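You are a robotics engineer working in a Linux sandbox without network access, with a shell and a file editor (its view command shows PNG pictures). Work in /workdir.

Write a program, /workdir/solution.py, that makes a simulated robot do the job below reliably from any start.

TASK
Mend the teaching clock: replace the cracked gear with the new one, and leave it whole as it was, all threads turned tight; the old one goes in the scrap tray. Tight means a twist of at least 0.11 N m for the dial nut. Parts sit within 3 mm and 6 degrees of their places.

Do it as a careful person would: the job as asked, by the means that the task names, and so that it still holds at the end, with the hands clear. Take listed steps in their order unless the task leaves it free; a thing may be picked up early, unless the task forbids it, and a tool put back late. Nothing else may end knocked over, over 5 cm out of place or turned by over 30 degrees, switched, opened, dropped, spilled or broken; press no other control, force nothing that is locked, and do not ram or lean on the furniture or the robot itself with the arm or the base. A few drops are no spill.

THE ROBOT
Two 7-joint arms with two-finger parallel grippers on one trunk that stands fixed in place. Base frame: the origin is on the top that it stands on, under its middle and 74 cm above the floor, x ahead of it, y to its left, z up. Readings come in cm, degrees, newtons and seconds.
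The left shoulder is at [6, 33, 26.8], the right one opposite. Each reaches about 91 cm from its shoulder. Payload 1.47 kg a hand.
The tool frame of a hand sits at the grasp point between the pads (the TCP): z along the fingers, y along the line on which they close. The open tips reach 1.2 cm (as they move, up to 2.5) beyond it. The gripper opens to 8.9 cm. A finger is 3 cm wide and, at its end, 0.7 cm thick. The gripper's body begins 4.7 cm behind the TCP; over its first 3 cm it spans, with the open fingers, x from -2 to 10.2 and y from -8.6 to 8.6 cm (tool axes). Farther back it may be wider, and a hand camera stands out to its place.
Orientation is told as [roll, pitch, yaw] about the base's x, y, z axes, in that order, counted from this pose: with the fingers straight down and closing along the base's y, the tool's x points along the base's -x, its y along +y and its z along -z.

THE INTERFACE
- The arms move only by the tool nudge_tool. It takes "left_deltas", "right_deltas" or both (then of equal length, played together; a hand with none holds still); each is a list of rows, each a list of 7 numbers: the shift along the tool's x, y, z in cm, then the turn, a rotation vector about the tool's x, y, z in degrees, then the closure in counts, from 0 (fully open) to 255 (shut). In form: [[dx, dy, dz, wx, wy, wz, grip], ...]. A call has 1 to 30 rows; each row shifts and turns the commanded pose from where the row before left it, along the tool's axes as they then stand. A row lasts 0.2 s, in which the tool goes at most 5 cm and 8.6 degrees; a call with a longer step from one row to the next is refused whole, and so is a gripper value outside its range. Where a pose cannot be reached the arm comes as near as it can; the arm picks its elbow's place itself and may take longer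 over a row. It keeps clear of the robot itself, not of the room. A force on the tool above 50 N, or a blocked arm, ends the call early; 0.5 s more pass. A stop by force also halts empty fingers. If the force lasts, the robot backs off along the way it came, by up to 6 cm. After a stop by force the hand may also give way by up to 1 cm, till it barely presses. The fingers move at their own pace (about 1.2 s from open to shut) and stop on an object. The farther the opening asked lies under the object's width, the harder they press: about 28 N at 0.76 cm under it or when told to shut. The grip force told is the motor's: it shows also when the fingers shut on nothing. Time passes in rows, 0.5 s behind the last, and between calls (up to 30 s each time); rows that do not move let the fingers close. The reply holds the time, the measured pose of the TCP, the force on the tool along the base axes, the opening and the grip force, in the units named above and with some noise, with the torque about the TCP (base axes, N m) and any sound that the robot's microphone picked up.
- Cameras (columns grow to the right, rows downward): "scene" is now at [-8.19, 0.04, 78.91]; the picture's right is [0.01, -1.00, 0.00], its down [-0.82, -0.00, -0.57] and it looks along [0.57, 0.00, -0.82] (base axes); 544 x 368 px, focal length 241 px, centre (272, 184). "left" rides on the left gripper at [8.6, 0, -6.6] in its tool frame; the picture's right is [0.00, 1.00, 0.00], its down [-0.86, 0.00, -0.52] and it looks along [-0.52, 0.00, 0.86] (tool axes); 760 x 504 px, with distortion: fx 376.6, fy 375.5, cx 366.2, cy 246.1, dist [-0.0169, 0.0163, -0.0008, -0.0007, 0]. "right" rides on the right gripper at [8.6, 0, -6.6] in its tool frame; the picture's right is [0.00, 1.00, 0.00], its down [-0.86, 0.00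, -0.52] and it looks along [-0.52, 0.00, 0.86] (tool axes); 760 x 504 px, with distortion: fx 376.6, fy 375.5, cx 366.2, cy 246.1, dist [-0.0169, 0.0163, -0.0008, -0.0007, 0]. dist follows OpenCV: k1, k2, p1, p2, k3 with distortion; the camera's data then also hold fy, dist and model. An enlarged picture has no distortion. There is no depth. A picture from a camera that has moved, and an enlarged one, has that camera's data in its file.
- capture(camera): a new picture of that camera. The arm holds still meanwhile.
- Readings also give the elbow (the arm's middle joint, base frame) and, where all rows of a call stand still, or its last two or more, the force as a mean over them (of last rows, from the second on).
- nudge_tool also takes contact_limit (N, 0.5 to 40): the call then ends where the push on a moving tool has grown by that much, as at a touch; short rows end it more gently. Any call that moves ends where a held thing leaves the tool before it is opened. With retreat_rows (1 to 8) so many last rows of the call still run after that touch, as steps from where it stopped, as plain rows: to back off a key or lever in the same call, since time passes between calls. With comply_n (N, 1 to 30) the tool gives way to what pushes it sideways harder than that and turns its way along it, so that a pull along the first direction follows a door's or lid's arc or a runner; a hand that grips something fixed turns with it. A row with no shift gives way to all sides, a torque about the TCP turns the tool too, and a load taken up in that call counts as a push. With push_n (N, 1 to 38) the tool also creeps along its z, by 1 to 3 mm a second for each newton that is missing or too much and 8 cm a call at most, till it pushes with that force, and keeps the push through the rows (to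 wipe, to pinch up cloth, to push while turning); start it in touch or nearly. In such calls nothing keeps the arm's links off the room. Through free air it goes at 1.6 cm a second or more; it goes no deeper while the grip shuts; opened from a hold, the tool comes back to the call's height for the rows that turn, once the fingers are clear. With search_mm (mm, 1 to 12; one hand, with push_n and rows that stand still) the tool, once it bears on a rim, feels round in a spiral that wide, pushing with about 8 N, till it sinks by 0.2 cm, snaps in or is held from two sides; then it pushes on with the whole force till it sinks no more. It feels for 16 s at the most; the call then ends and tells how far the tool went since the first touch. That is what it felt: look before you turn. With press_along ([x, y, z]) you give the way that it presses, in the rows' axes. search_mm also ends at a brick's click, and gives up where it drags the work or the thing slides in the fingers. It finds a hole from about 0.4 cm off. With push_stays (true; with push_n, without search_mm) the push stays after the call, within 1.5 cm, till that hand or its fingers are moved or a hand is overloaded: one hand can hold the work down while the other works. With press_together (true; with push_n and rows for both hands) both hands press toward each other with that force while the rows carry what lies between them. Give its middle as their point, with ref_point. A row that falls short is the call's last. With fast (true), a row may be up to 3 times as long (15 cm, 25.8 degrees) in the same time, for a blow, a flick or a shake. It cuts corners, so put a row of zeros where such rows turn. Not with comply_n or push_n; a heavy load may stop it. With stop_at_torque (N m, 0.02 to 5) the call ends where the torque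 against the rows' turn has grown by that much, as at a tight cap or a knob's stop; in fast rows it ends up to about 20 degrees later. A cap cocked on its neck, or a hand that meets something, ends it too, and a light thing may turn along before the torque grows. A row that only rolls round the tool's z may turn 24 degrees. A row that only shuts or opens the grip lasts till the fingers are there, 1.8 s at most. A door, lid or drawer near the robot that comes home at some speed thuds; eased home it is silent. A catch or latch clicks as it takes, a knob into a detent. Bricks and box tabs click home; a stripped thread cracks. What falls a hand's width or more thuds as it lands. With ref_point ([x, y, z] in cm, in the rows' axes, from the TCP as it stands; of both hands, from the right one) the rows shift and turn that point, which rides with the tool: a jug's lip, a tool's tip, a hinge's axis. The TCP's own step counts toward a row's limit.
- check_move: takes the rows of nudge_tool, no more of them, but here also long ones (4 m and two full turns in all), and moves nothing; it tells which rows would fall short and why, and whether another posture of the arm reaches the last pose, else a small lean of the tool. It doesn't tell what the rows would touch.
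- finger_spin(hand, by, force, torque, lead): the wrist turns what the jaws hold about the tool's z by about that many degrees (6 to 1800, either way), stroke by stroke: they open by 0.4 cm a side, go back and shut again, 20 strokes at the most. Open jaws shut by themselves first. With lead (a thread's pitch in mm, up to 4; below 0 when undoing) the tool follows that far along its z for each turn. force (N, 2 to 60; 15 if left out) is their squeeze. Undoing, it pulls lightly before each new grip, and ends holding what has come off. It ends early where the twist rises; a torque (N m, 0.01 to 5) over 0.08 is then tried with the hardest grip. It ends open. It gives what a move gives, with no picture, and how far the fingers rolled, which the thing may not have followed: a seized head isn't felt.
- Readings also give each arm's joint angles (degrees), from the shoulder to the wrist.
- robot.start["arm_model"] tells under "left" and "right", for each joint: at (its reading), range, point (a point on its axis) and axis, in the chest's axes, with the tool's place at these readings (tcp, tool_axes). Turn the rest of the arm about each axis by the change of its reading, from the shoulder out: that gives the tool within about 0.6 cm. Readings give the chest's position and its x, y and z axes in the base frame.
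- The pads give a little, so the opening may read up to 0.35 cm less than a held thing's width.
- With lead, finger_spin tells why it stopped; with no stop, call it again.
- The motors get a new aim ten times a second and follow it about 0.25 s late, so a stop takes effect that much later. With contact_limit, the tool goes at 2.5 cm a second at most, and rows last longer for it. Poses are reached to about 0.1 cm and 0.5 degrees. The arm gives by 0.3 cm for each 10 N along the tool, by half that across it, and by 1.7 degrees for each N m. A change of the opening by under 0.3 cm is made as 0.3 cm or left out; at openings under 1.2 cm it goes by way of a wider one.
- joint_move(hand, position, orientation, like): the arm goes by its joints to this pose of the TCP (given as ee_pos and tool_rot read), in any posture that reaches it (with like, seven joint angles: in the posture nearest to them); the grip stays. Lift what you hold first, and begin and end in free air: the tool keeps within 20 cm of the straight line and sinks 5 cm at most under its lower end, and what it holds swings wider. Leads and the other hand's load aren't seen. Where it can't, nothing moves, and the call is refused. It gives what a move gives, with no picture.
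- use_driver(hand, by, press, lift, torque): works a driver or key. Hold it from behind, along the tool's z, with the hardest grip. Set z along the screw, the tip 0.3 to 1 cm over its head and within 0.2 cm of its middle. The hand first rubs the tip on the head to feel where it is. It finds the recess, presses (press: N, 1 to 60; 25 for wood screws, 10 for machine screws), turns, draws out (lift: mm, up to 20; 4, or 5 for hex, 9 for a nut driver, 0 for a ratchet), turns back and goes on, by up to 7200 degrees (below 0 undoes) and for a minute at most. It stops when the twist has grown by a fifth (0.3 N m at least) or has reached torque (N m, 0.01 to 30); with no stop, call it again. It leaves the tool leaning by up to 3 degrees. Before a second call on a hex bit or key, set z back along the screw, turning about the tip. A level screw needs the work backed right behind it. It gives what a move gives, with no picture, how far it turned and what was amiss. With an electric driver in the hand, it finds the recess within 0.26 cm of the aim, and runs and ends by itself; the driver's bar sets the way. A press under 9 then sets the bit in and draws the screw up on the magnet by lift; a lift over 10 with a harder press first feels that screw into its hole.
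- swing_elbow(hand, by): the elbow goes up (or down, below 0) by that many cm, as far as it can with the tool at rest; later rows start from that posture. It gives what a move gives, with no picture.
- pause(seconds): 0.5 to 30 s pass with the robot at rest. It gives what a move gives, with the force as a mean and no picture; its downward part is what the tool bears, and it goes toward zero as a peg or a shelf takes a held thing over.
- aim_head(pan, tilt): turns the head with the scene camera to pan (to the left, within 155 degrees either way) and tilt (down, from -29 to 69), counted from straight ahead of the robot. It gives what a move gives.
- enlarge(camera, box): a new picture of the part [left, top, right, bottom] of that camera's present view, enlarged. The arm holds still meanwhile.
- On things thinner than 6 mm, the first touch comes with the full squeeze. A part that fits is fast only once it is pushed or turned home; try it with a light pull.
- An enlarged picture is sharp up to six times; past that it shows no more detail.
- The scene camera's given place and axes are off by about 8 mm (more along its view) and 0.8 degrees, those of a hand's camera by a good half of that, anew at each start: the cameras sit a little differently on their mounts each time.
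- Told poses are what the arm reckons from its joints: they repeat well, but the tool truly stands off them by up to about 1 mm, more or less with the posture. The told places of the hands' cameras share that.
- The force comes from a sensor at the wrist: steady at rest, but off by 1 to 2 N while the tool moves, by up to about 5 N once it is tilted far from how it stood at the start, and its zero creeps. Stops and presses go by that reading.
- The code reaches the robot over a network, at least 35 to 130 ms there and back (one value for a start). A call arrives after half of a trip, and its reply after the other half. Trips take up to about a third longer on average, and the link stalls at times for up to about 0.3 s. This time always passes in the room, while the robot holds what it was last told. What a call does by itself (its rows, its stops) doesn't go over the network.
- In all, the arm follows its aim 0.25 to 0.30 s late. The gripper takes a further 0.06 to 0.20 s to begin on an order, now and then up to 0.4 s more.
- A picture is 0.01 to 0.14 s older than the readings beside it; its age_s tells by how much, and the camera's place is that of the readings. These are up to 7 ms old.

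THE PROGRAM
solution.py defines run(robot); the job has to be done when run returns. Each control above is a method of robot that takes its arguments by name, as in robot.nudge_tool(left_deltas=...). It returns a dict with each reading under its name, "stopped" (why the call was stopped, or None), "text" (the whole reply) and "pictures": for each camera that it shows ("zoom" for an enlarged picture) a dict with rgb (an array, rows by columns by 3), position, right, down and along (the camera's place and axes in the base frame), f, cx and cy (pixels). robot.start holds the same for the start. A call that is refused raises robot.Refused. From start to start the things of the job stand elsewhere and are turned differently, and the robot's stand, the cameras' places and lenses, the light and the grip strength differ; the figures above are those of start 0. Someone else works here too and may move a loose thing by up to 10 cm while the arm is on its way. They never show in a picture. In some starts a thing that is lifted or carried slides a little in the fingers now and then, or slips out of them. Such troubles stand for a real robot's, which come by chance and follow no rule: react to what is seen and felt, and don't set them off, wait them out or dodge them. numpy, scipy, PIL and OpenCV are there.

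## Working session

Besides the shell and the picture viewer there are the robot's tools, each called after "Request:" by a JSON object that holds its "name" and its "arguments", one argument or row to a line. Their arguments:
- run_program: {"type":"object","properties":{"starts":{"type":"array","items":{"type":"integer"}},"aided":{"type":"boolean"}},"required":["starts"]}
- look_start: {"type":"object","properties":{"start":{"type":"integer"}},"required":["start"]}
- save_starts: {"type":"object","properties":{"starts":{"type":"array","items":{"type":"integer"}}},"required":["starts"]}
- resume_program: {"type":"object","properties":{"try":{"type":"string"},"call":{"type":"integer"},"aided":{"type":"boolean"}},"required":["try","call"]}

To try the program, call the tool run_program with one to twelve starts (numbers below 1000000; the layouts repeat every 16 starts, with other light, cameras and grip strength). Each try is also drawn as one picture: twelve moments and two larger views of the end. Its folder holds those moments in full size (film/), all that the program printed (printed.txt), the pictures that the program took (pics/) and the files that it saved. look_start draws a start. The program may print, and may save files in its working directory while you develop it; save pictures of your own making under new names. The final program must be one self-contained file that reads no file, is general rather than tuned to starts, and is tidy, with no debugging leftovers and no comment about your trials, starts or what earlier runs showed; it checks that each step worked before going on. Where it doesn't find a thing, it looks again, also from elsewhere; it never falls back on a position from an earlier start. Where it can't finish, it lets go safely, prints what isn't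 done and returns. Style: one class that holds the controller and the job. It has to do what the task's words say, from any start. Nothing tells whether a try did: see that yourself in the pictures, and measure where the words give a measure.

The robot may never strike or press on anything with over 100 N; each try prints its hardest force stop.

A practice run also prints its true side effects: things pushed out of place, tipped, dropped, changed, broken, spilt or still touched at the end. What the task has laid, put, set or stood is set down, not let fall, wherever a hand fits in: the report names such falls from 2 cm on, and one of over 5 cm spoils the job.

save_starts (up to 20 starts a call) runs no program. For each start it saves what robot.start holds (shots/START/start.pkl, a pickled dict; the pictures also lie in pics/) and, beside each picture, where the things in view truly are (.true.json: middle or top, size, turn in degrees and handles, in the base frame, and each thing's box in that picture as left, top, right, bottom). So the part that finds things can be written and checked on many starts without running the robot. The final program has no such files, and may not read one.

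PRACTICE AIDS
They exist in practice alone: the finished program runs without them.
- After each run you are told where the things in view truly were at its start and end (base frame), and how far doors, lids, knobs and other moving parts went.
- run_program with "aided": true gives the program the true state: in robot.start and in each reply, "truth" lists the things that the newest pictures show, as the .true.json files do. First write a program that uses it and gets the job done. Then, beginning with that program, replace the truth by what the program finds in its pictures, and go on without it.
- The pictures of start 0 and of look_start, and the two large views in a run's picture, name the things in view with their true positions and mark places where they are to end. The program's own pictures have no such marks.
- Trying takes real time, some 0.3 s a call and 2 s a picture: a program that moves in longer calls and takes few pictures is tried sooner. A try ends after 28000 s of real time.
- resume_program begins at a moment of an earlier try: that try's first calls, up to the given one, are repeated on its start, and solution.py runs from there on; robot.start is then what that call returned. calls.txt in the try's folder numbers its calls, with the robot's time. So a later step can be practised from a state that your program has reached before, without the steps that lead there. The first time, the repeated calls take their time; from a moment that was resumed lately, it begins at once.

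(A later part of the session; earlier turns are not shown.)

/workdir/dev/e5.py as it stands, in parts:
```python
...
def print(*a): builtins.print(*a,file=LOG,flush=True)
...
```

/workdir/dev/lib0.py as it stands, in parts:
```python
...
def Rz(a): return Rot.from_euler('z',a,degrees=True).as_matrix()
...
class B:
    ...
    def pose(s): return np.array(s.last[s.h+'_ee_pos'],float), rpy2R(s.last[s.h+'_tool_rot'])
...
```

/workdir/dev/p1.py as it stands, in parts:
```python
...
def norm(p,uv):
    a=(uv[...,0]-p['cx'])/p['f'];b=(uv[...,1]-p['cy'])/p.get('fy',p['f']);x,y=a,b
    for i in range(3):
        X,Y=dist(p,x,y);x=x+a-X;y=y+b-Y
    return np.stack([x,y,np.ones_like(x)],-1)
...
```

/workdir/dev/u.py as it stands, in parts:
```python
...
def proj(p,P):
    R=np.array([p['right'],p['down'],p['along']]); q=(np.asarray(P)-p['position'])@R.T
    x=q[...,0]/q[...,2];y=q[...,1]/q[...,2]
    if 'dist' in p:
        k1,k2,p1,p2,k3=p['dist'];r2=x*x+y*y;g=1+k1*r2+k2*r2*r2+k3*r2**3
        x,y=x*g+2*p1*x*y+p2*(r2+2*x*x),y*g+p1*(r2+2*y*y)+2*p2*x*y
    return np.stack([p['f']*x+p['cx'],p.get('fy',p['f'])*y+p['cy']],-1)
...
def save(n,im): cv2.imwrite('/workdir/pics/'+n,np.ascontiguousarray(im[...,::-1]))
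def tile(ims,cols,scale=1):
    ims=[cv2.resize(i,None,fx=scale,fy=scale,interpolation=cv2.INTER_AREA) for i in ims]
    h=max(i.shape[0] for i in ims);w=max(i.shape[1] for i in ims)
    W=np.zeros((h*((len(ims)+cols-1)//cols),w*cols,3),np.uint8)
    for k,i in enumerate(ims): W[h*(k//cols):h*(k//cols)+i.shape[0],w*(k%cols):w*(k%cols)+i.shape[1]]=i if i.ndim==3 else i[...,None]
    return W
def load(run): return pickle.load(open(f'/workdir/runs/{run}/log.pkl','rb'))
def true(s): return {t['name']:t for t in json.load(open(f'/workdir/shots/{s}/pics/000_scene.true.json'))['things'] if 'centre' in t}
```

View /workdir/pics/a.png

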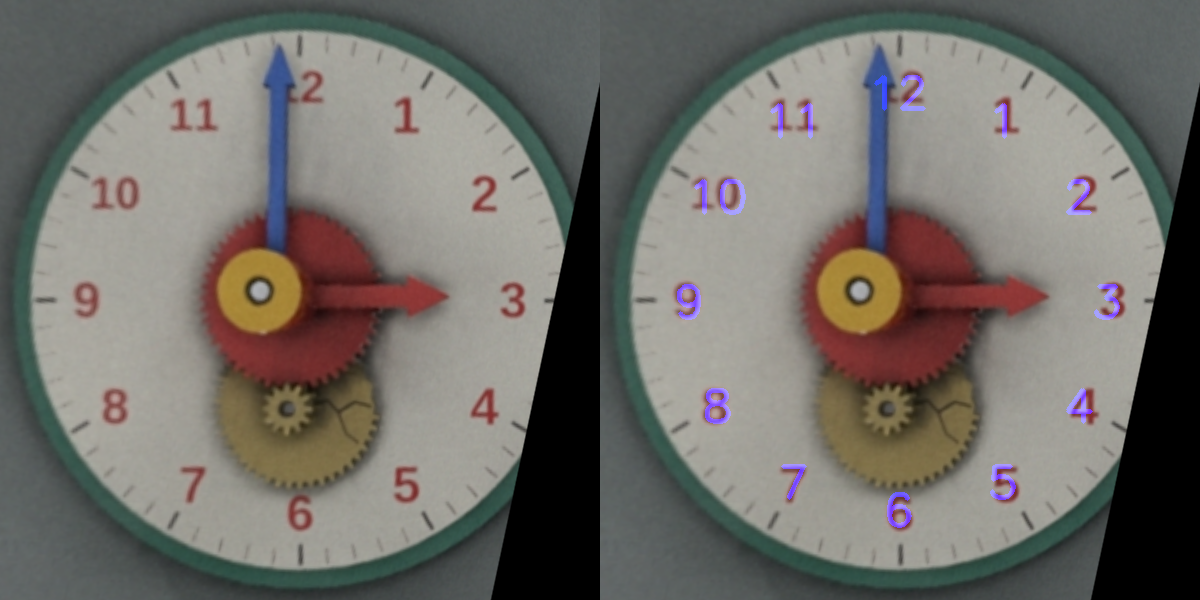

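```bash
mkdir -p /workdir/src; cd /workdir/src; cat > a_head.py <<'E'
"""Mends the teaching clock: swaps the cracked gear for the new one and rebuilds the dial.

Lengths are in cm, angles in degrees. A pose is a pair (position, rotation matrix) in the base
frame. The clock's frame has x toward the 3 and y toward the 12. A part's frame lies in the middle
of its underside, with z along its bore and x along its pointer.
"""
from types import SimpleNamespace

import cv2
import numpy as np
from scipy.optimize import least_squares
from scipy.spatial.transform import Rotation

NUT, MINUTE, HOUR, OLD_GEAR, NEW_GEAR = "dial nut", "minute hand", "hour hand", "cracked gear", "new gear"

# hue, saturation: its colour.  discs: (radius, bottom, top).  pointer: (half width, neck, barb, tip, bottom, top).
# width: what the jaws read on it.  bite: height of the finger tips on it.  seat, turn: its place on the clock.
# pin: height of the top of the pin that it slides over.
GEAR = dict(discs=[(3.25, 0, 0.5), (0.95, 0, 2.1)], pointer=None, width=1.6, bite=0.8,
            seat=(0, -4.2, 2.8), turn=0, pin=4.4)
PARTS = {
    NUT: SimpleNamespace(hue=(25, 56), saturation=0.45, discs=[(1.3, 0, 1.22)], pointer=None,
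                         width=2.7, bite=0.2, seat=(0, 0, 7.2), turn=0, pin=8.3),
    MINUTE: SimpleNamespace(hue=(205, 250), saturation=0.33, discs=[(1.1, 0, 1.08)],
                            pointer=(0.35, 7.58, 0.635, 9.23, 0.13, 0.43),
                            width=2.2, bite=0.2, seat=(0, 0, 5.95), turn=90, pin=8.3),
    HOUR: SimpleNamespace(hue=(338, 374), saturation=0.33, discs=[(3.46, 0, 0.5), (1.1, 0, 2.1)],
                          pointer=(0.45, 4.6, 0.82, 6.21, 1.27, 1.57),
                          width=2.2, bite=0.85, seat=(0, 0, 3.8), turn=0, pin=8.3),
    OLD_GEAR: SimpleNamespace(hue=(40, 64), saturation=0.27, **GEAR),
    NEW_GEAR: SimpleNamespace(hue=(38, 62), saturation=0.42, **GEAR),
}

BOARD_Z, FACE_Z, TRAY_Z = 0.8, 2.8, 1.2      # heights of the board, the dial's face, the tray's floor
BOARD_HALF = np.array([30.5, 15.0])
FACE_RADIUS, DIAL_RADIUS, TRAY_HALF = 10.79, 11.6, 5.5
PITCH = 0.125                                # of the nut's thread
TIGHT, TIGHTEN_TO = 0.11, 0.2                # N m

TIP = 2.55                                   # the finger tips reach this far beyond the TCP
TRAVEL_Z = 13.2                              # TCP height at which a held part clears the arbor
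WRIST_RANGE = 145                            # roll either way from "camera away from the shoulder"
UP = np.array([0.0, 0.0, 1.0])


class Trouble(Exception):
    """A step did not work and the job cannot go on."""


class Slipped(Trouble):
    """The part is no longer held well; it has to be found and taken anew."""


class ClockMender:
E
cat > b_vision.py <<'E'
    # ------------------------------------------------------------------ geometry

    @staticmethod
    def turn(vector):
        return Rotation.from_rotvec(vector, degrees=True).as_matrix()

    @staticmethod
    def wrap(angle):
        return (angle + 180) % 360 - 180

    @staticmethod
    def bearing(vector):
        return np.degrees(np.arctan2(vector[1], vector[0]))

    @staticmethod
    def tilt(axis):
        return np.degrees(np.arccos(np.clip(axis[2], -1, 1)))

    def on_clock(self, x, y, z):
        """Points given in the clock's frame, in the base frame."""
        points = np.stack(np.broadcast_arrays(x, y, z), -1).astype(float)
        return points @ self.turn(UP * self.dial[2]).T + [*self.dial[:2], 0]

    def in_clock(self, point):
        return (point - [*self.dial[:2], 0]) @ self.turn(UP * self.dial[2])

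    def seat(self, name):
        part = PARTS[name]
        return self.on_clock(*part.seat), self.turn(UP * (self.dial[2] + part.turn))

    # ------------------------------------------------------------------ cameras

    def view_of(self, picture, on_hand):
        axes = Rotation.from_matrix(np.array([picture[k] for k in ("right", "down", "along")]).T).as_matrix()
        view = SimpleNamespace(
            rgb=picture["rgb"].astype(np.float32), origin=np.array(picture["position"]), axes=axes,
            focal=np.array([picture["f"], picture.get("fy", picture["f"])]),
            centre=np.array([picture["cx"], picture["cy"]]), dist=picture.get("dist"), on_hand=on_hand,
            tool=self.tool(), opening=self.reading("opening"))
        view.hidden = self.finger_mask(view) if on_hand else np.zeros(view.rgb.shape[:2], bool)
        return view

    def camera(self, view, mount=None):
        """Place and axes of the camera, with the error of its mount taken out."""
        if not view.on_hand:
            return view.origin, view.axes
        mount = self.mount if mount is None else mount
        return view.origin + view.axes @ mount[:3], view.axes @ self.turn(mount[3:])

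    @staticmethod
    def distort(view, xy):
        if view.dist is None:
            return xy
        k1, k2, p1, p2, k3 = view.dist
        x, y = xy[..., 0], xy[..., 1]
        r2 = x * x + y * y
        gain = 1 + r2 * (k1 + r2 * (k2 + r2 * k3))
        return np.stack([x * gain + 2 * p1 * x * y + p2 * (r2 + 2 * x * x),
                         y * gain + p1 * (r2 + 2 * y * y) + 2 * p2 * x * y], -1)

    def project(self, view, points):
        origin, axes = self.camera(view)
        local = (points - origin) @ axes
        xy = np.clip(local[..., :2] / np.maximum(local[..., 2:], 1e-3), -2, 2)
        return self.distort(view, xy) * view.focal + view.centre

    def rays(self, view, pixels, mount=None):
        origin, axes = self.camera(view, mount)
        xy = (pixels - view.centre) / view.focal
        xy = 2 * xy - self.distort(view, xy)
        return origin, np.concatenate([xy, np.ones_like(xy[..., :1])], -1) @ axes.T

    def on_plane(self, view, pixels, z, mount=None):
        origin, rays = self.rays(view, pixels, mount)
        return origin + rays * (z - origin[2]) / np.minimum(rays[..., 2:], -1e-3)

    def sample(self, view, points):
        """Colours at a grid of points, and which of the points the view shows."""
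        pixels = self.project(view, points).astype(np.float32)
        shown = cv2.remap((~view.hidden).astype(np.uint8), pixels, None, cv2.INTER_NEAREST)
        return cv2.remap(view.rgb, pixels, None, cv2.INTER_LINEAR), shown > 0

    def finger_mask(self, view):
        position, axes = view.tool
        inner = view.opening / 2 - 0.05
        tip = np.interp(view.opening, [3.3, 5.4, 8.9], [TIP, 2.28, 1.28]) + 0.08
        # Pad, its carrier and the linkage, each as cross sections (half width in x, y from, y to, z).
        pieces = [[(1.6, inner, inner + 0.9, tip), (1.6, inner, inner + 1.3, tip - 4.2)],
                  [(1.4, inner + 0.5, inner + 1.5, tip - 1.5), (1.6, inner + 0.5, inner + 1.9, tip - 4.2)],
                  [(1.8, inner + 0.3, inner + 2.6, tip - 2.8), (2.2, inner * 0.4, 9, -4.7)]]
        mask = np.zeros(view.rgb.shape[:2], np.uint8)
        for side in (-1, 1):
            for piece in pieces:
                corners = np.array([(x, side * y, z) for half, *ys, z in piece for x in (-half, half) for y in ys])
                pixels = self.project(view, position + corners @ axes.T)
                cv2.fillConvexPoly(mask, cv2.convexHull(pixels.round().astype(np.int32)), 1)
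        return mask > 0

    def hsv(self, view):
        if not hasattr(view, "hsv"):
            gain = (self.white.mean() / self.white).astype(np.float32)
            smooth = cv2.GaussianBlur(view.rgb, (0, 0), 0.7) * gain + 4
            view.hsv = cv2.cvtColor(smooth / 255, cv2.COLOR_RGB2HSV)
        return view.hsv

    # ------------------------------------------------------------------ seeing the dial

    @staticmethod
    def ring(dial, radius, angle, z):
        angle = np.radians(angle + dial[2])
        return np.stack(np.broadcast_arrays(dial[0] + radius * np.cos(angle), dial[1] + radius * np.sin(angle), z), -1)

    @staticmethod
    def greenness(colours):
        return (colours[..., 1] - colours[..., 0]) / (colours.sum(-1) + 30)

    def spot_dial(self, view):
        """Rough middle of the green ring, or None."""
        x, y = np.meshgrid(np.arange(0, 110, 0.4), np.arange(-80, 80, 0.4))
        colours, shown = self.sample(view, np.stack([x, y, np.full_like(x, FACE_Z)], -1))
        green = np.clip(self.greenness(colours), -0.05, 0.12) * shown
        radius = np.hypot(*np.mgrid[-30:31, -30:31]) * 0.4
        rim, face = abs(radius - 11.3) < 0.5, abs(radius - 9.8) < 0.5
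        score = cv2.filter2D(green, -1, rim / rim.sum() - face / face.sum(), borderType=cv2.BORDER_CONSTANT)
        best = np.unravel_index(score.argmax(), score.shape)
        return np.array([x[best], y[best], 0.0]) if score[best] > 0.025 else None

    def rim_pixels(self, view, dial, z, span):
        """Pixels at which the white face meets the green ring."""
        radii, angles = np.linspace(-span, span, 41) + FACE_RADIUS, np.arange(3, 360, 6.0)
        colours, shown = self.sample(view, self.ring(dial, radii, angles[:, None], z))
        points = []
        for angle, red, green, seen in zip(angles, colours[..., 0], self.greenness(colours), shown):
            drop = np.where(green[6:] - green[:-6] > 0.03, red[:-6] - red[6:], 0)
            first = max(drop.argmax() - 3, 0)
            edge = red[first:first + 13]
            if drop.max() > 15 and edge[0] > 1.6 * edge[-1] and seen[first:first + 13].all():
                half = (edge[0] + edge[-1]) / 2
                i = np.argmax(edge < half)
                at = first + i - (half - edge[i]) / (edge[i - 1] - edge[i])
                points.append(self.ring(dial, radii[0] + at * span / 20, angle, z))
        return self.project(view, np.reshape(points, (-1, 3)))

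    def tick_pixels(self, view, dial, z):
        """Pixels of the minute marks that are in plain sight, and their angles on the dial."""
        angles, across = np.arange(0, 360, 6.0), np.linspace(-2.4, 2.4, 33)
        strips = [self.sample(view, self.ring(dial, r, angles[:, None] + across, z)) for r in (10.0, 10.1, 10.2)]
        colours = np.mean([strip[0] for strip in strips], 0)
        light = colours.mean(-1)
        paper = np.linspace(light[:, :4].mean(1), light[:, -4:].mean(1), len(across)).T + 1
        ink = 1 - light / paper
        weight = np.clip(ink - 0.4 * ink.max(1, keepdims=True), 0, None)
        offset = weight @ across / (weight.sum(1) + 1e-9)
        plain = (strips[1][1].all(1) & (ink.max(1) > 0.08) & (ink.min(1) > -0.15) & (paper.min(1) > 50)
                 & (abs(paper[:, 0] / paper[:, -1] - 1) < 0.1)
                 & ((np.ptp(colours, axis=-1) / (colours.max(-1) + 1)).max(1) < 0.35))
        return self.project(view, self.ring(dial, 10.1, angles + offset, z)[plain]), angles[plain]

    def numerals_turn(self, view, dial, z):
        """By how much the red numerals stand turned against the given dial."""
        drawing = np.zeros((600, 600), np.float32)
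        for hour in range(1, 13):
            (width, height), _ = cv2.getTextSize(str(hour), cv2.FONT_HERSHEY_SIMPLEX, 1.4, 4)
            x, y = 300 + 212 * np.sin(hour * np.pi / 6), 300 - 212 * np.cos(hour * np.pi / 6)
            cv2.putText(drawing, str(hour), (int(x - width / 2) + 2, int(y + height / 2) - 1),
                        cv2.FONT_HERSHEY_SIMPLEX, 1.4, 1.0, 4)
        radii, angles = np.linspace(7.3, 9.6, 20)[:, None], np.arange(0, 360, 0.5)
        spots = (300 + self.ring((0, 0, 0), radii, angles, 0)[..., :2] * [25, -25]).astype(np.float32)
        wanted = cv2.remap(cv2.GaussianBlur(drawing, (0, 0), 2.5), spots, None, cv2.INTER_LINEAR)
        colours, shown = self.sample(view, self.ring(dial, radii, angles, z))
        red = -self.greenness(colours)
        red = np.clip(red - np.median(red[shown]), 0, 0.15) * shown
        wanted -= cv2.blur(wanted, (15, 9))
        match = np.fft.irfft(np.fft.rfft(red) * np.fft.rfft(wanted).conj()).sum(0)
        return angles[match.argmax()]

    def dial_errors(self, view, marks, dial, z, mount=None):
        rim, ticks, angles = marks
        radial = np.linalg.norm(self.on_plane(view, rim, z - 0.03, mount)[:, :2] - dial[:2], axis=1) - FACE_RADIUS
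        spots, angles = self.on_plane(view, ticks, z, mount)[:, :2] - dial[:2], np.radians(angles + dial[2])
        return np.r_[radial, spots[:, 1] * np.cos(angles) - spots[:, 0] * np.sin(angles)]

    def measure_dial(self, view, dial, known_turn=True):
        """The dial's (x, y, turn) and height as this view shows them, and the marks used; or None."""
        state = np.r_[dial, FACE_Z]
        for span in (1.6, 0.7, 0.45):
            marks = self.rim_pixels(view, state, state[3], span), np.zeros((0, 2)), np.zeros(0)
            if len(marks[0]) < 15:
                return None
            if span < 0.5:
                if not known_turn:
                    state[2] = self.wrap(state[2] + self.numerals_turn(view, state, state[3]))
                marks = marks[0], *self.tick_pixels(view, state, state[3])
            start = state
            result = least_squares(lambda s: np.r_[self.dial_errors(view, marks, s, s[3]), 0.01 * (s - start)],
                                   start, loss="soft_l1", f_scale=0.03)
            state = result.x
        return (state[:3], state[3], marks) if np.median(abs(result.fun)) < 0.1 else None

    def calibrate(self, views):
        """Fits the hand camera's mount and the dial's pose to views from several sides."""
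        seen = []
        for view in views:
            rough = self.spot_dial(view)
            found = self.measure_dial(view, rough, known_turn=False) if rough is not None else None
            if found:
                seen.append((view, *found))
        agreeing = max(([other for other in seen if abs(self.wrap(other[1][2] - one[1][2])) < 4] for one in seen),
                       key=len, default=[])
        if len(agreeing) < 3:
            return False
        weight = 0.1 / np.array([0.5, 0.5, 0.7, 0.5, 0.5, 0.5])

        def errors(s):
            return np.concatenate([self.dial_errors(view, marks, s[6:], FACE_Z, s[:6])
                                   for view, _, _, marks in agreeing] + [weight * s[:6]])

        result = least_squares(errors, np.r_[self.mount, agreeing[0][1]], loss="soft_l1", f_scale=0.04)
        if np.median(abs(result.fun)) > 0.06:
            return False
        self.mount, self.dial = result.x[:6], result.x[6:]
        colours, shown = self.sample(agreeing[0][0], self.ring(self.dial, np.array([[9.6]]), np.arange(360), FACE_Z))
        self.white = np.median(colours[shown], 0)
        for view in views:
            view.hidden = self.finger_mask(view)
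        return True

    # ------------------------------------------------------------------ seeing the parts

    def colour_mask(self, view, name):
        part, hsv = PARTS[name], self.hsv(view)
        low, high = part.hue
        return ((hsv[..., 0] - low) % 360 < high - low) & (hsv[..., 1] > part.saturation) & ~view.hidden

    def outline_gap(self, name, pose, origin, rays):
        """How far each ray passes outside the part (below zero: through it)."""
        part, (position, axes) = PARTS[name], pose
        origin, rays = (origin - position) @ axes, rays @ axes
        slope = rays[:, :2] / np.copysign(np.maximum(abs(rays[:, 2:]), 1e-3), rays[:, 2:])
        gaps = []
        for radius, bottom, top in part.discs:
            start, run = origin[:2] + slope * (bottom - origin[2]), slope * (top - bottom)
            share = np.clip(-(start * run).sum(1) / ((run * run).sum(1) + 1e-9), 0, 1)
            gaps.append(np.hypot(*(start + share[:, None] * run).T) - radius)
        if part.pointer:
            half, neck, barb, tip, bottom, top = part.pointer
            for z in np.linspace(bottom, top, 3):
                x, y = (origin[:2] + slope * (z - origin[2])).T
                gaps.append(np.max([abs(y) - half, -x, x - neck], 0))
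                gaps.append(np.maximum(neck - x, (abs(y) * (tip - neck) + (x - tip) * barb) / np.hypot(tip - neck, barb)))
        return np.min(gaps, 0)

    def silhouette(self, view, name, position):
        """Rays along the edge of the part's colour, and a grid of rays with what they meet."""
        radius = PARTS[name].discs[0][0]
        scale = view.focal[0] / np.linalg.norm(position - view.origin)
        mask = self.colour_mask(view, name).astype(np.uint8)
        if radius > 3:
            teeth = 2 * int(np.ceil(0.3 * scale)) + 1
            mask = cv2.morphologyEx(mask, cv2.MORPH_CLOSE, cv2.getStructuringElement(cv2.MORPH_ELLIPSE, (teeth, teeth)))
        margin = 2 * int(np.ceil(0.06 * scale)) + 3
        unsure = cv2.dilate(view.hidden.astype(np.uint8), np.ones((margin, margin))) > 0
        rows, columns = np.nonzero((mask[:, 1:] != mask[:, :-1]) & ~unsure[:, 1:])
        edge = np.c_[columns + 0.5, rows]
        rows, columns = np.nonzero((mask[1:] != mask[:-1]) & ~unsure[1:])
        edge = np.r_[edge, np.c_[columns, rows + 0.5]]
        step = max(1, int(0.12 * scale))
        rows, columns = np.mgrid[:mask.shape[0]:step, :mask.shape[1]:step].reshape(2, -1)
        pixels = np.c_[columns, rows]
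        near = np.linalg.norm(pixels - self.project(view, position), axis=1) < 14 * scale
        keep = near & ~unsure[rows, columns]
        hsv = self.hsv(view)[rows[keep], columns[keep]]
        own = mask[rows[keep], columns[keep]] > 0
        origin, edge = self.rays(view, edge)
        return SimpleNamespace(origin=origin, edge=edge, grid=self.rays(view, pixels[keep])[1], own=own,
                               other=~own & (hsv[:, 1] > 0.4) & (hsv[:, 2] > 0.15), cell=(step / scale) ** 2)

    def fit(self, name, shapes, pose, spread, frame=np.eye(3), covered=False):
        """Lays the part's outline on its silhouettes; gives the pose and a match from 0 to 1.

        spread: how far the pose may be off (three shifts, three turns, along the axes of frame).
        covered: other parts may lie over it.
        """
        def posed(s):
            return pose[0] + frame @ s[:3], self.turn(frame @ s[3:]) @ pose[1]

        spread, state = np.array(spread, float), np.zeros(6)
        for band, soft in ((0.9, 0.25), (0.45, 0.08), (0.2, 0.03)):
            edges = []
            for shape in shapes:
                near = shape.edge[abs(self.outline_gap(name, posed(state), shape.origin, shape.edge)) < band]
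                edges.append((shape.origin, near[::len(near) // 250 + 1]))
            count = sum(len(rays) for _, rays in edges)
            if count < 25:
                return pose, 0.0

            def errors(s):
                at = posed(s * spread)
                gap = np.concatenate([self.outline_gap(name, at, *edge) for edge in edges]) / soft
                return np.r_[np.sign(gap) * np.sqrt(np.log1p(gap ** 2) * 60 * len(shapes) / count), s]

            state = least_squares(errors, state / spread, max_nfev=12, ftol=1e-3).x * spread
        both = either = area = 0
        for shape in shapes:
            gap = self.outline_gap(name, posed(state), shape.origin, shape.grid)
            inside = (gap < 0) & ~(shape.other & covered)
            both += (inside & shape.own).sum()
            either += (inside | shape.own & (gap < 0.5)).sum()
            area += inside.sum() * shape.cell / len(shapes)
        return posed(state), both / either if area > 0.6 * PARTS[name].discs[0][0] ** 2 else 0.0

E
cd ../dev; cat > t0.py <<'E'
from u import *
import sys,time,types
src=open('../src/a_head.py').read()+open('../src/b_vision.py').read()
S=types.ModuleType('S'); exec(src,S.__dict__)
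class V(S.ClockMender):
    def __init__(s): s.mount=np.zeros(6); s.white=np.ones(3); s._t=(np.zeros(3),np.eye(3)); s._o=3.8
    def tool(s): return s._t
    def reading(s,k): return s._o
    def v(s,l):
        tag=l[0]; s._t=l[3]; s._o=3.8
        if tag=='high': s._o=8.88
        if tag.split()[0] in('grip','lift','over','seated','nut','screw','tight','stop'): s._o=2.7 if ('nut' in tag or len(tag.split())==1) else 1.6 if 'gear' in tag else 2.2
        if 'dial nut' in tag and tag.split()[0] in('put','high','pre'): s._o=4.4
        return s.view_of(l[2],True)
def prep(st):
    L=load(f'010_start{st}'); m=V()
    idx=[0,1,3]+[i for i,l in enumerate(L) if l[1]!='zoom' and l[0] in('high cracked gear','put hour hand')]
    assert m.calibrate([m.v(L[i]) for i in idx]); return m,L
E
cat > t1.py <<'E'
from t0 import *
C=pickle.load(open('cal.pkl','rb'))
for s in sorted(int(x.split('/')[-1]) for x in glob.glob('../shots/*')):
    st=pickle.load(open(f'../shots/{s}/start.pkl','rb')); m=V(); v=m.view_of(st['pictures']['scene'],False)
    t=true(s).get('teaching clock dial'); d=m.spot_dial(v); f=None if d is None else m.measure_dial(v,d,False)
    print(s,s%16,None if d is None else (d[:2]-t['centre'][:2]).round(1),f and (f[0]-[*t['centre'][:2],t['yaw']]).round(1),end=' | ')
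print()
for s in (0,1,2,3,4,6,8,12):
    t0=time.time(); m,L=prep(s); print(s,(m.mount-C[s][0]).round(2),(m.dial-C[s][1]).round(2),m.white,round(time.time()-t0,2))
ims=[]
for i,l in enumerate(L):
    if l[0] in('high','over new gear','grip minute hand','pre hour hand'):
        v=m.v(l); im=np.clip(v.rgb*1.6,0,255).astype(np.uint8); c,_=cv2.findContours(v.hidden.astype(np.uint8),0,1); cv2.drawContours(im,c,-1,(255,0,255),1); ims.append(im)
save('a.png',tile(ims[:9],3,.7))
E
export OMP_NUM_THREADS=1; python t1.py
```

```text
0 0 [-0.6  1.2] [-1.5  1.3 -0.1] | 1 1 [ 1.  -0.6] None | 2 2 [-0.7  1.6] [-1.6  1.8  0.9] | 3 3 [-0.6  0.6] None | 4 4 [1.7 0.8] [ 0.3  1.1 -0.6] | 5 5 [ 0.4 -0.7] None | 6 6 [-1.   0.6] None | 7 7 [ 1.7 -0.8] [  0.8  -0.5 -60.6] | 8 8 [0.3 1. ] None | 9 9 [0.9 1. ] None | 10 10 [-1.   0.6] None | 11 11 None None | 12 12 [-0.1  1.2] [-0.6  1.2 -0.1] | 13 13 [ 0.7 -0.5] None | 14 14 [-0.3  1.6] None | 15 15 [1.6 0.8] None | 16 0 [0.2 0.8] None | 17 1 [0.2 0.2] [-0.3  0.1  0.2] | 18 2 [-0.7  0.8] None | 19 3 [ 0.2 -0.2] [ 0.1 -0.3  0.1] | 20 4 [0.9 0.4] None | 21 5 [-0.4 -1.2] None | 22 6 [-0.6  1. ] None | 23 7 [ 0.5 -0.8] [-0.6 -0.6 -1.2] | 24 8 [ 1.5 -0.2] None | 25 9 [0.9 0.6] None | 27 11 None None | 28 12 [-2.1 -0.4] [-2.3 -0.2 -0.4] | 30 14 [-0.3  1.6] [-0.   1.7 -0.1] | 35 3 [-1.4 -0.2] [-1.9 -0.2  0.3] | 41 9 [1.7 0.6] [ 0.2  0.7 -0.5] | 43 11 None None | 57 9 [-0.7  0.2] None | 59 11 None None | 73 9 [2.1 1. ] None | 75 11 None None | 
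0 [-0.08 -0.03  0.03 -0.03  0.21 -0.23] [-0.    0.01  0.32] [178.143 181.625 179.941] 0.52
1 [ 0.04 -0.02  0.01 -0.01 -0.36  0.83] [ 0.01  0.02 -0.93] [162.645 164.27  159.688] 0.44
2 [-0.12 -0.08  0.02 -0.15  0.43 -0.82] [-0.03  0.    0.91] [173.579 172.    165.789] 0.37
3 [-0.04  0.08  0.05  0.17  0.12 -0.13] [-0.   -0.    0.17] [169.309 175.88  177.3  ] 0.36
4 [-0.03 -0.04  0.04 -0.04  0.15 -0.31] [-0.   -0.    0.35] [150.    152.691 150.598] 0.4
6 [ 0.02 -0.    0.02  0.01 -0.04  0.03] [ 0.01  0.01 -0.03] [166.384 164.942 157.291] 0.29
8 [ 0.16 -0.    0.03  0.02 -0.45  0.64] [ 0.01 -0.01 -0.78] [158.475 147.924 130.835] 0.45
12 [-0.12 -0.05  0.03 -0.06  0.4  -0.58] [ 0.02 -0.01  0.67] [179.033 174.258 166.228] 0.41
```

View /workdir/pics/a.png

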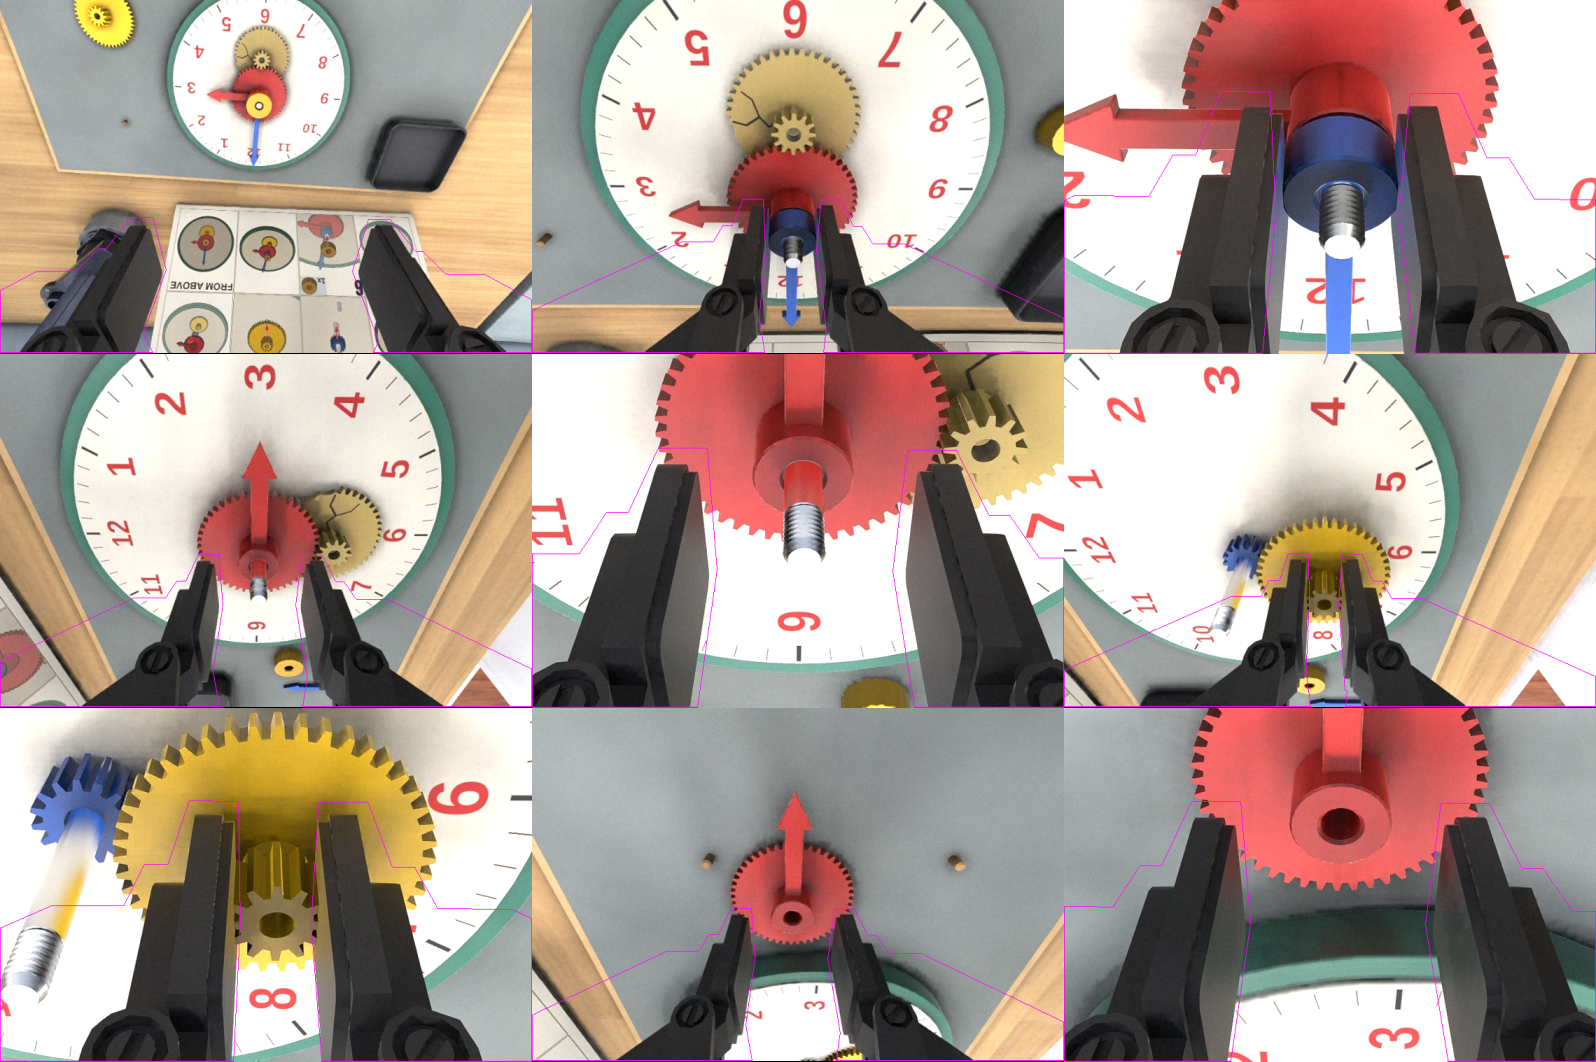

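```bash
cd /workdir/src; python - <<'E'
s=open('b_vision.py').read()
a=s.index("        pieces = [[");b=s.index("        mask = np.zeros(view.rgb")
s=s[:a]+'''        pieces = [[(1.5, inner, inner + 0.85, tip - 0.1), (1.55, inner, inner + 1.1, tip - 4.2)],
                  [(1.0, inner + 0.5, inner + 1.45, tip - 1.75), (1.3, inner + 0.5, inner + 1.9, tip - 4.2)],
                  [(1.4, inner + 0.3, inner + 2.3, tip - 4.1), (2.0, inner * 0.4, 6.5, -4.7)]]
'''+s[b:]
s=s.replace("[TIP, 2.28, 1.28]) + 0.08","[TIP, 2.28, 1.28])").replace("tip - 0.1), (1.55","tip), (1.55")
a=s.index("        weight = 0.1 / np.array");b=s.index("        colours, shown = self.sample(agreeing")
s=s[:a]+'''        # Unknowns: the mount, the dial, and a small shift for each view, since the arm's readings are a little off.
        spread = np.r_[0.5, 0.5, 0.7, 0.5, 0.5, 0.5, 99, 99, 99, np.full(3 * len(agreeing), 0.04)]
        start = np.r_[np.zeros(6), agreeing[0][1], np.zeros(3 * len(agreeing))]

        def errors(s):
            gaps = [self.dial_errors(view, marks, s[6:9] + [*shift[:2], 0], FACE_Z + shift[2], s[:6])
                    for (view, _, _, marks), shift in zip(agreeing, s[9:].reshape(-1, 3))]
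            return np.r_[0.5 * np.arcsinh(np.concatenate(gaps) / 0.025), (s - start) / spread]

        result = least_squares(errors, start)
        if np.median(abs(result.fun)) > 0.6:
            return False
        self.mount, self.dial = result.x[:6], result.x[6:9]
'''+s[b:]
open('b_vision.py','w').write(s)
E
cd ../dev; cat > t2.py <<'E'
from t0 import *
C=pickle.load(open('cal.pkl','rb'))
F=np.diag([1.,-1,-1]); ims=[]
def draw(m,v,n,pose):
    im=np.clip(v.rgb*1.4,0,255).astype(np.uint8); yy,xx=np.mgrid[:504,:760]; o,r=m.rays(v,np.c_[xx.ravel(),yy.ravel()].astype(float))
    g=(m.outline_gap(n,pose,o,r)<0).reshape(504,760).astype(np.uint8)
    cv2.drawContours(im,cv2.findContours(v.hidden.astype(np.uint8),0,1)[0],-1,(255,0,255),1); cv2.drawContours(im,cv2.findContours(g,0,1)[0],-1,(0,255,0),1); return im
if __name__=='__main__':
 for s in map(int,sys.argv[1:]):
    m,L=prep(s); print(s,(m.mount-C[s][0]).round(2),(m.dial-C[s][1]).round(2))
    for i,l in enumerate(L):
        k=l[0].split()
        if l[1]=='zoom' and (k[0] in('over','seated') or l[0]=='nut touch' or k[0]=='grip' and i>38):
            n=' '.join(k[1:]) if 'nut' not in k else 'dial nut'; part=S.PARTS[n]; p,R=l[3]
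            Rp=R@F
            if part.pointer and Rp[:,0]@m.seat(n)[1][:,0]<0: Rp=Rp@Rz(180)
            out=[]
            for src in ([i-1],[i],[i-1,i]):
                vs=[m.v(L[j]) for j in src]; P=p+R[:,2]*(2.55+part.bite); t0=time.time()
                pose,sc=m.fit(n,[m.silhouette(v,n,P) for v in vs],(P,Rp),[.3,.05,.25,1.5,6,8],R)
                e=Rot.from_matrix(R.T@pose[1]@Rp.T@R).as_rotvec(degrees=True)
                out.append('%s %s %.2f'%(np.round((pose[0]-P)@R,2),e.round(0),sc) if len(src)==2 else '%s'%np.round((pose[0]-P)@R,2)[[0,2]])
            f=m.measure_dial(vs[0],m.dial) if k[0]!='grip' else None; rel=''
            if f: 
                d0=m.dial; m.dial=f[0]; rel=(m.in_clock(pose[0])-part.seat-[0,0,f[1]-2.8]).round(2); m.dial=d0
            print('  %-19s'%l[0],*out,rel)
            if k[0]=='over': ims.append(draw(m,vs[1],n,pose))
 save('a.png',tile(ims[:12],4,.55))
E
export OMP_NUM_THREADS=1; python t2.py 2 8 3
```

```text
2 [-0.04  0.03  0.01  0.07  0.1  -0.17] [-0.01  0.01  0.19]
  grip new gear       [-0.09  0.02] [-0.04 -0.04] [-0.06  0.06 -0.02] [-0.  1.  0.] 0.96 
  over new gear       [-0.14  0.14] [-0.06  0.04] [-0.09  0.09  0.06] [-0.  1.  0.] 0.96 [ 0.14 -0.02  1.91]
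  seated new gear     [-0.1   0.01] [-0.07  0.02] [-0.09  0.07  0.01] [-1.  2.  0.] 0.94 [-0.06 -0.01 -0.04]
  grip hour hand      [-0.18  0.07] [-0.13  0.01] [-0.15  0.08  0.02] [-1.  0. -1.] 0.96 
  over hour hand      [-0.24  0.11] [-0.15 -0.02] [-0.18  0.06  0.02] [-1.  0. -1.] 0.96 [-0.03 -0.    4.81]
  seated hour hand    [-0.28  0.2 ] [-0.19  0.03] [-0.24  0.07  0.1 ] [-1.  0. -1.] 0.94 [-0.1   0.05 -0.09]
  grip minute hand    [-0.04 -0.09] [-0.22  0.05] [-0.07  0.01 -0.07] [ 1. -2. -2.] 0.96 
  over minute hand    [-0.13  0.03] [-0.37  0.16] [-0.09  0.09 -0.07] [ 2. -2. -2.] 0.88 [ 0.26 -0.08  2.73]
  seated minute hand  [-0.15  0.02] [-0.42  0.18] [-0.15  0.09 -0.07] [ 2. -2. -3.] 0.80 [ 0.11 -0.06 -0.1 ]
  grip dial nut       [-0.12  0.23] [0.   0.09] [-0.11  0.04  0.2 ] [-0. -4. -0.] 0.97 
  over nut            [0.17 0.09] [ 0.26 -0.06] [ 0.1  -0.06  0.12] [ 1. -2.  1.] 0.97 [0.05 0.07 1.27]
  nut touch           [0.16 0.08] [ 0.27 -0.07] [ 0.13 -0.04  0.08] [ 1. -2.  1.] 0.98 [-0.05  0.08  0.94]
8 [ 0.05 -0.01  0.03  0.02 -0.1   0.01] [ 0.01 -0.02 -0.06]
  grip new gear       [ 0.03 -0.13] [ 0.07 -0.19] [ 0.06  0.04 -0.17] [-0.  1.  0.] 0.98 
  over new gear       [-0.01 -0.08] [ 0.06 -0.17] [ 0.04  0.04 -0.14] [-0.  1.  0.] 0.98 [ 0.04 -0.02  2.08]
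  seated new gear     [-0.02 -0.21] [ 0.04 -0.27] [ 0.01  0.02 -0.23] [-0.  1.  0.] 0.97 [-0.1  -0.05 -0.07]
  grip hour hand      [-0.21 -0.13] [-0.17 -0.17] [-0.18  0.03 -0.16] [ 0. -0. -1.] 0.98 
  over hour hand      [-0.21 -0.04] [-0.13 -0.15] [-0.15  0.02 -0.12] [-0.  0. -1.] 0.96 [-0.05 -0.02  5.09]
  seated hour hand    [-0.29  0.01] [-0.21 -0.08] [-0.25  0.   -0.04] [ 0.  1. -0.] 0.95 [-0.1  -0.   -0.09]
  grip minute hand    [-0.29  0.08] [-0.17 -0.05] [-0.28  0.09  0.05] [-0. -1.  1.] 0.94 
  over minute hand    [-0.72  0.5 ] [-0.42  0.2 ] [-0.55  0.07  0.34] [ 0. -1.  2.] 0.84 [0.04 0.58 2.38]
  seated minute hand  [-0.67  0.42] [-0.3   0.07] [-0.56  0.12  0.3 ] [ 0. -1.  1.] 0.61 [-0.02  0.54 -0.53]
  grip dial nut       [0.27 0.18] [0.18 0.24] [0.22 0.07 0.22] [-0. -1. -0.] 0.98 
  over nut            [0.19 0.32] [0.23 0.26] [ 0.19 -0.01  0.3 ] [-0. -1. -0.] 0.99 [0.15 0.12 1.21]
  nut touch           [0.23 0.23] [0.29 0.16] [ 0.25 -0.01  0.2 ] [-0. -0. -0.] 0.99 [0.14 0.15 1.1 ]
3 [-0.03  0.04  0.05  0.09  0.12 -0.23] [ 0.   -0.01  0.27]
  grip new gear       [-0.19 -0.03] [-0.13 -0.1 ] [-0.14  0.08 -0.09] [-0.  1.  0.] 0.98 
  over new gear       [-0.22  0.06] [-0.17 -0.02] [-0.19  0.05  0.01] [ 0.  0. -0.] 0.98 [0.41 0.02 1.96]
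  seated new gear     [-0.21 -0.01] [-0.17 -0.07] [-0.18  0.09 -0.06] [ 0.  1. -0.] 0.97 [ 0.02 -0.05 -0.05]
  grip hour hand      [-0.11 -0.15] [-0.07 -0.17] [-0.09  0.09 -0.16] [0. 1. 1.] 0.98 
  over hour hand      [-0.13 -0.04] [-0.07 -0.09] [-0.1   0.08 -0.06] [0. 1. 1.] 0.98 [0.27 0.03 5.  ]
  seated hour hand    [-0.18  0.02] [-0.12 -0.03] [-0.16  0.08 -0.  ] [-1.  0.  1.] 0.91 [ 0.12 -0.01 -0.08]
  grip minute hand    [-0.17 -0.02] [-0.32  0.1 ] [-0.31  0.04  0.08] [ 1. -3.  2.] 0.64 
  over minute hand    [-0.61  0.37] [-0.41  0.18] [-0.49  0.05  0.25] [-0. -1.  9.] 0.83 [0.09 0.45 2.44]
  seated minute hand  [-0.51  0.22] [-0.39  0.09] [-0.46  0.02  0.16] [-1. -0.  3.] 0.41 [ 0.02  0.34 -0.37]
  grip dial nut       [-0.02  0.14] [-0.01  0.11] [-0.05  0.03  0.16] [ 0. -3.  0.] 0.98 
  over nut            [0.09 0.48] [0.23 0.33] [0.16 0.03 0.4 ] [-1. -0. -0.] 0.98 [0.14 0.12 1.07]
  nut touch           [0.12 0.48] [0.24 0.34] [0.17 0.05 0.42] [-1.  0. -0.] 0.98 [0.15 0.16 0.92]
```

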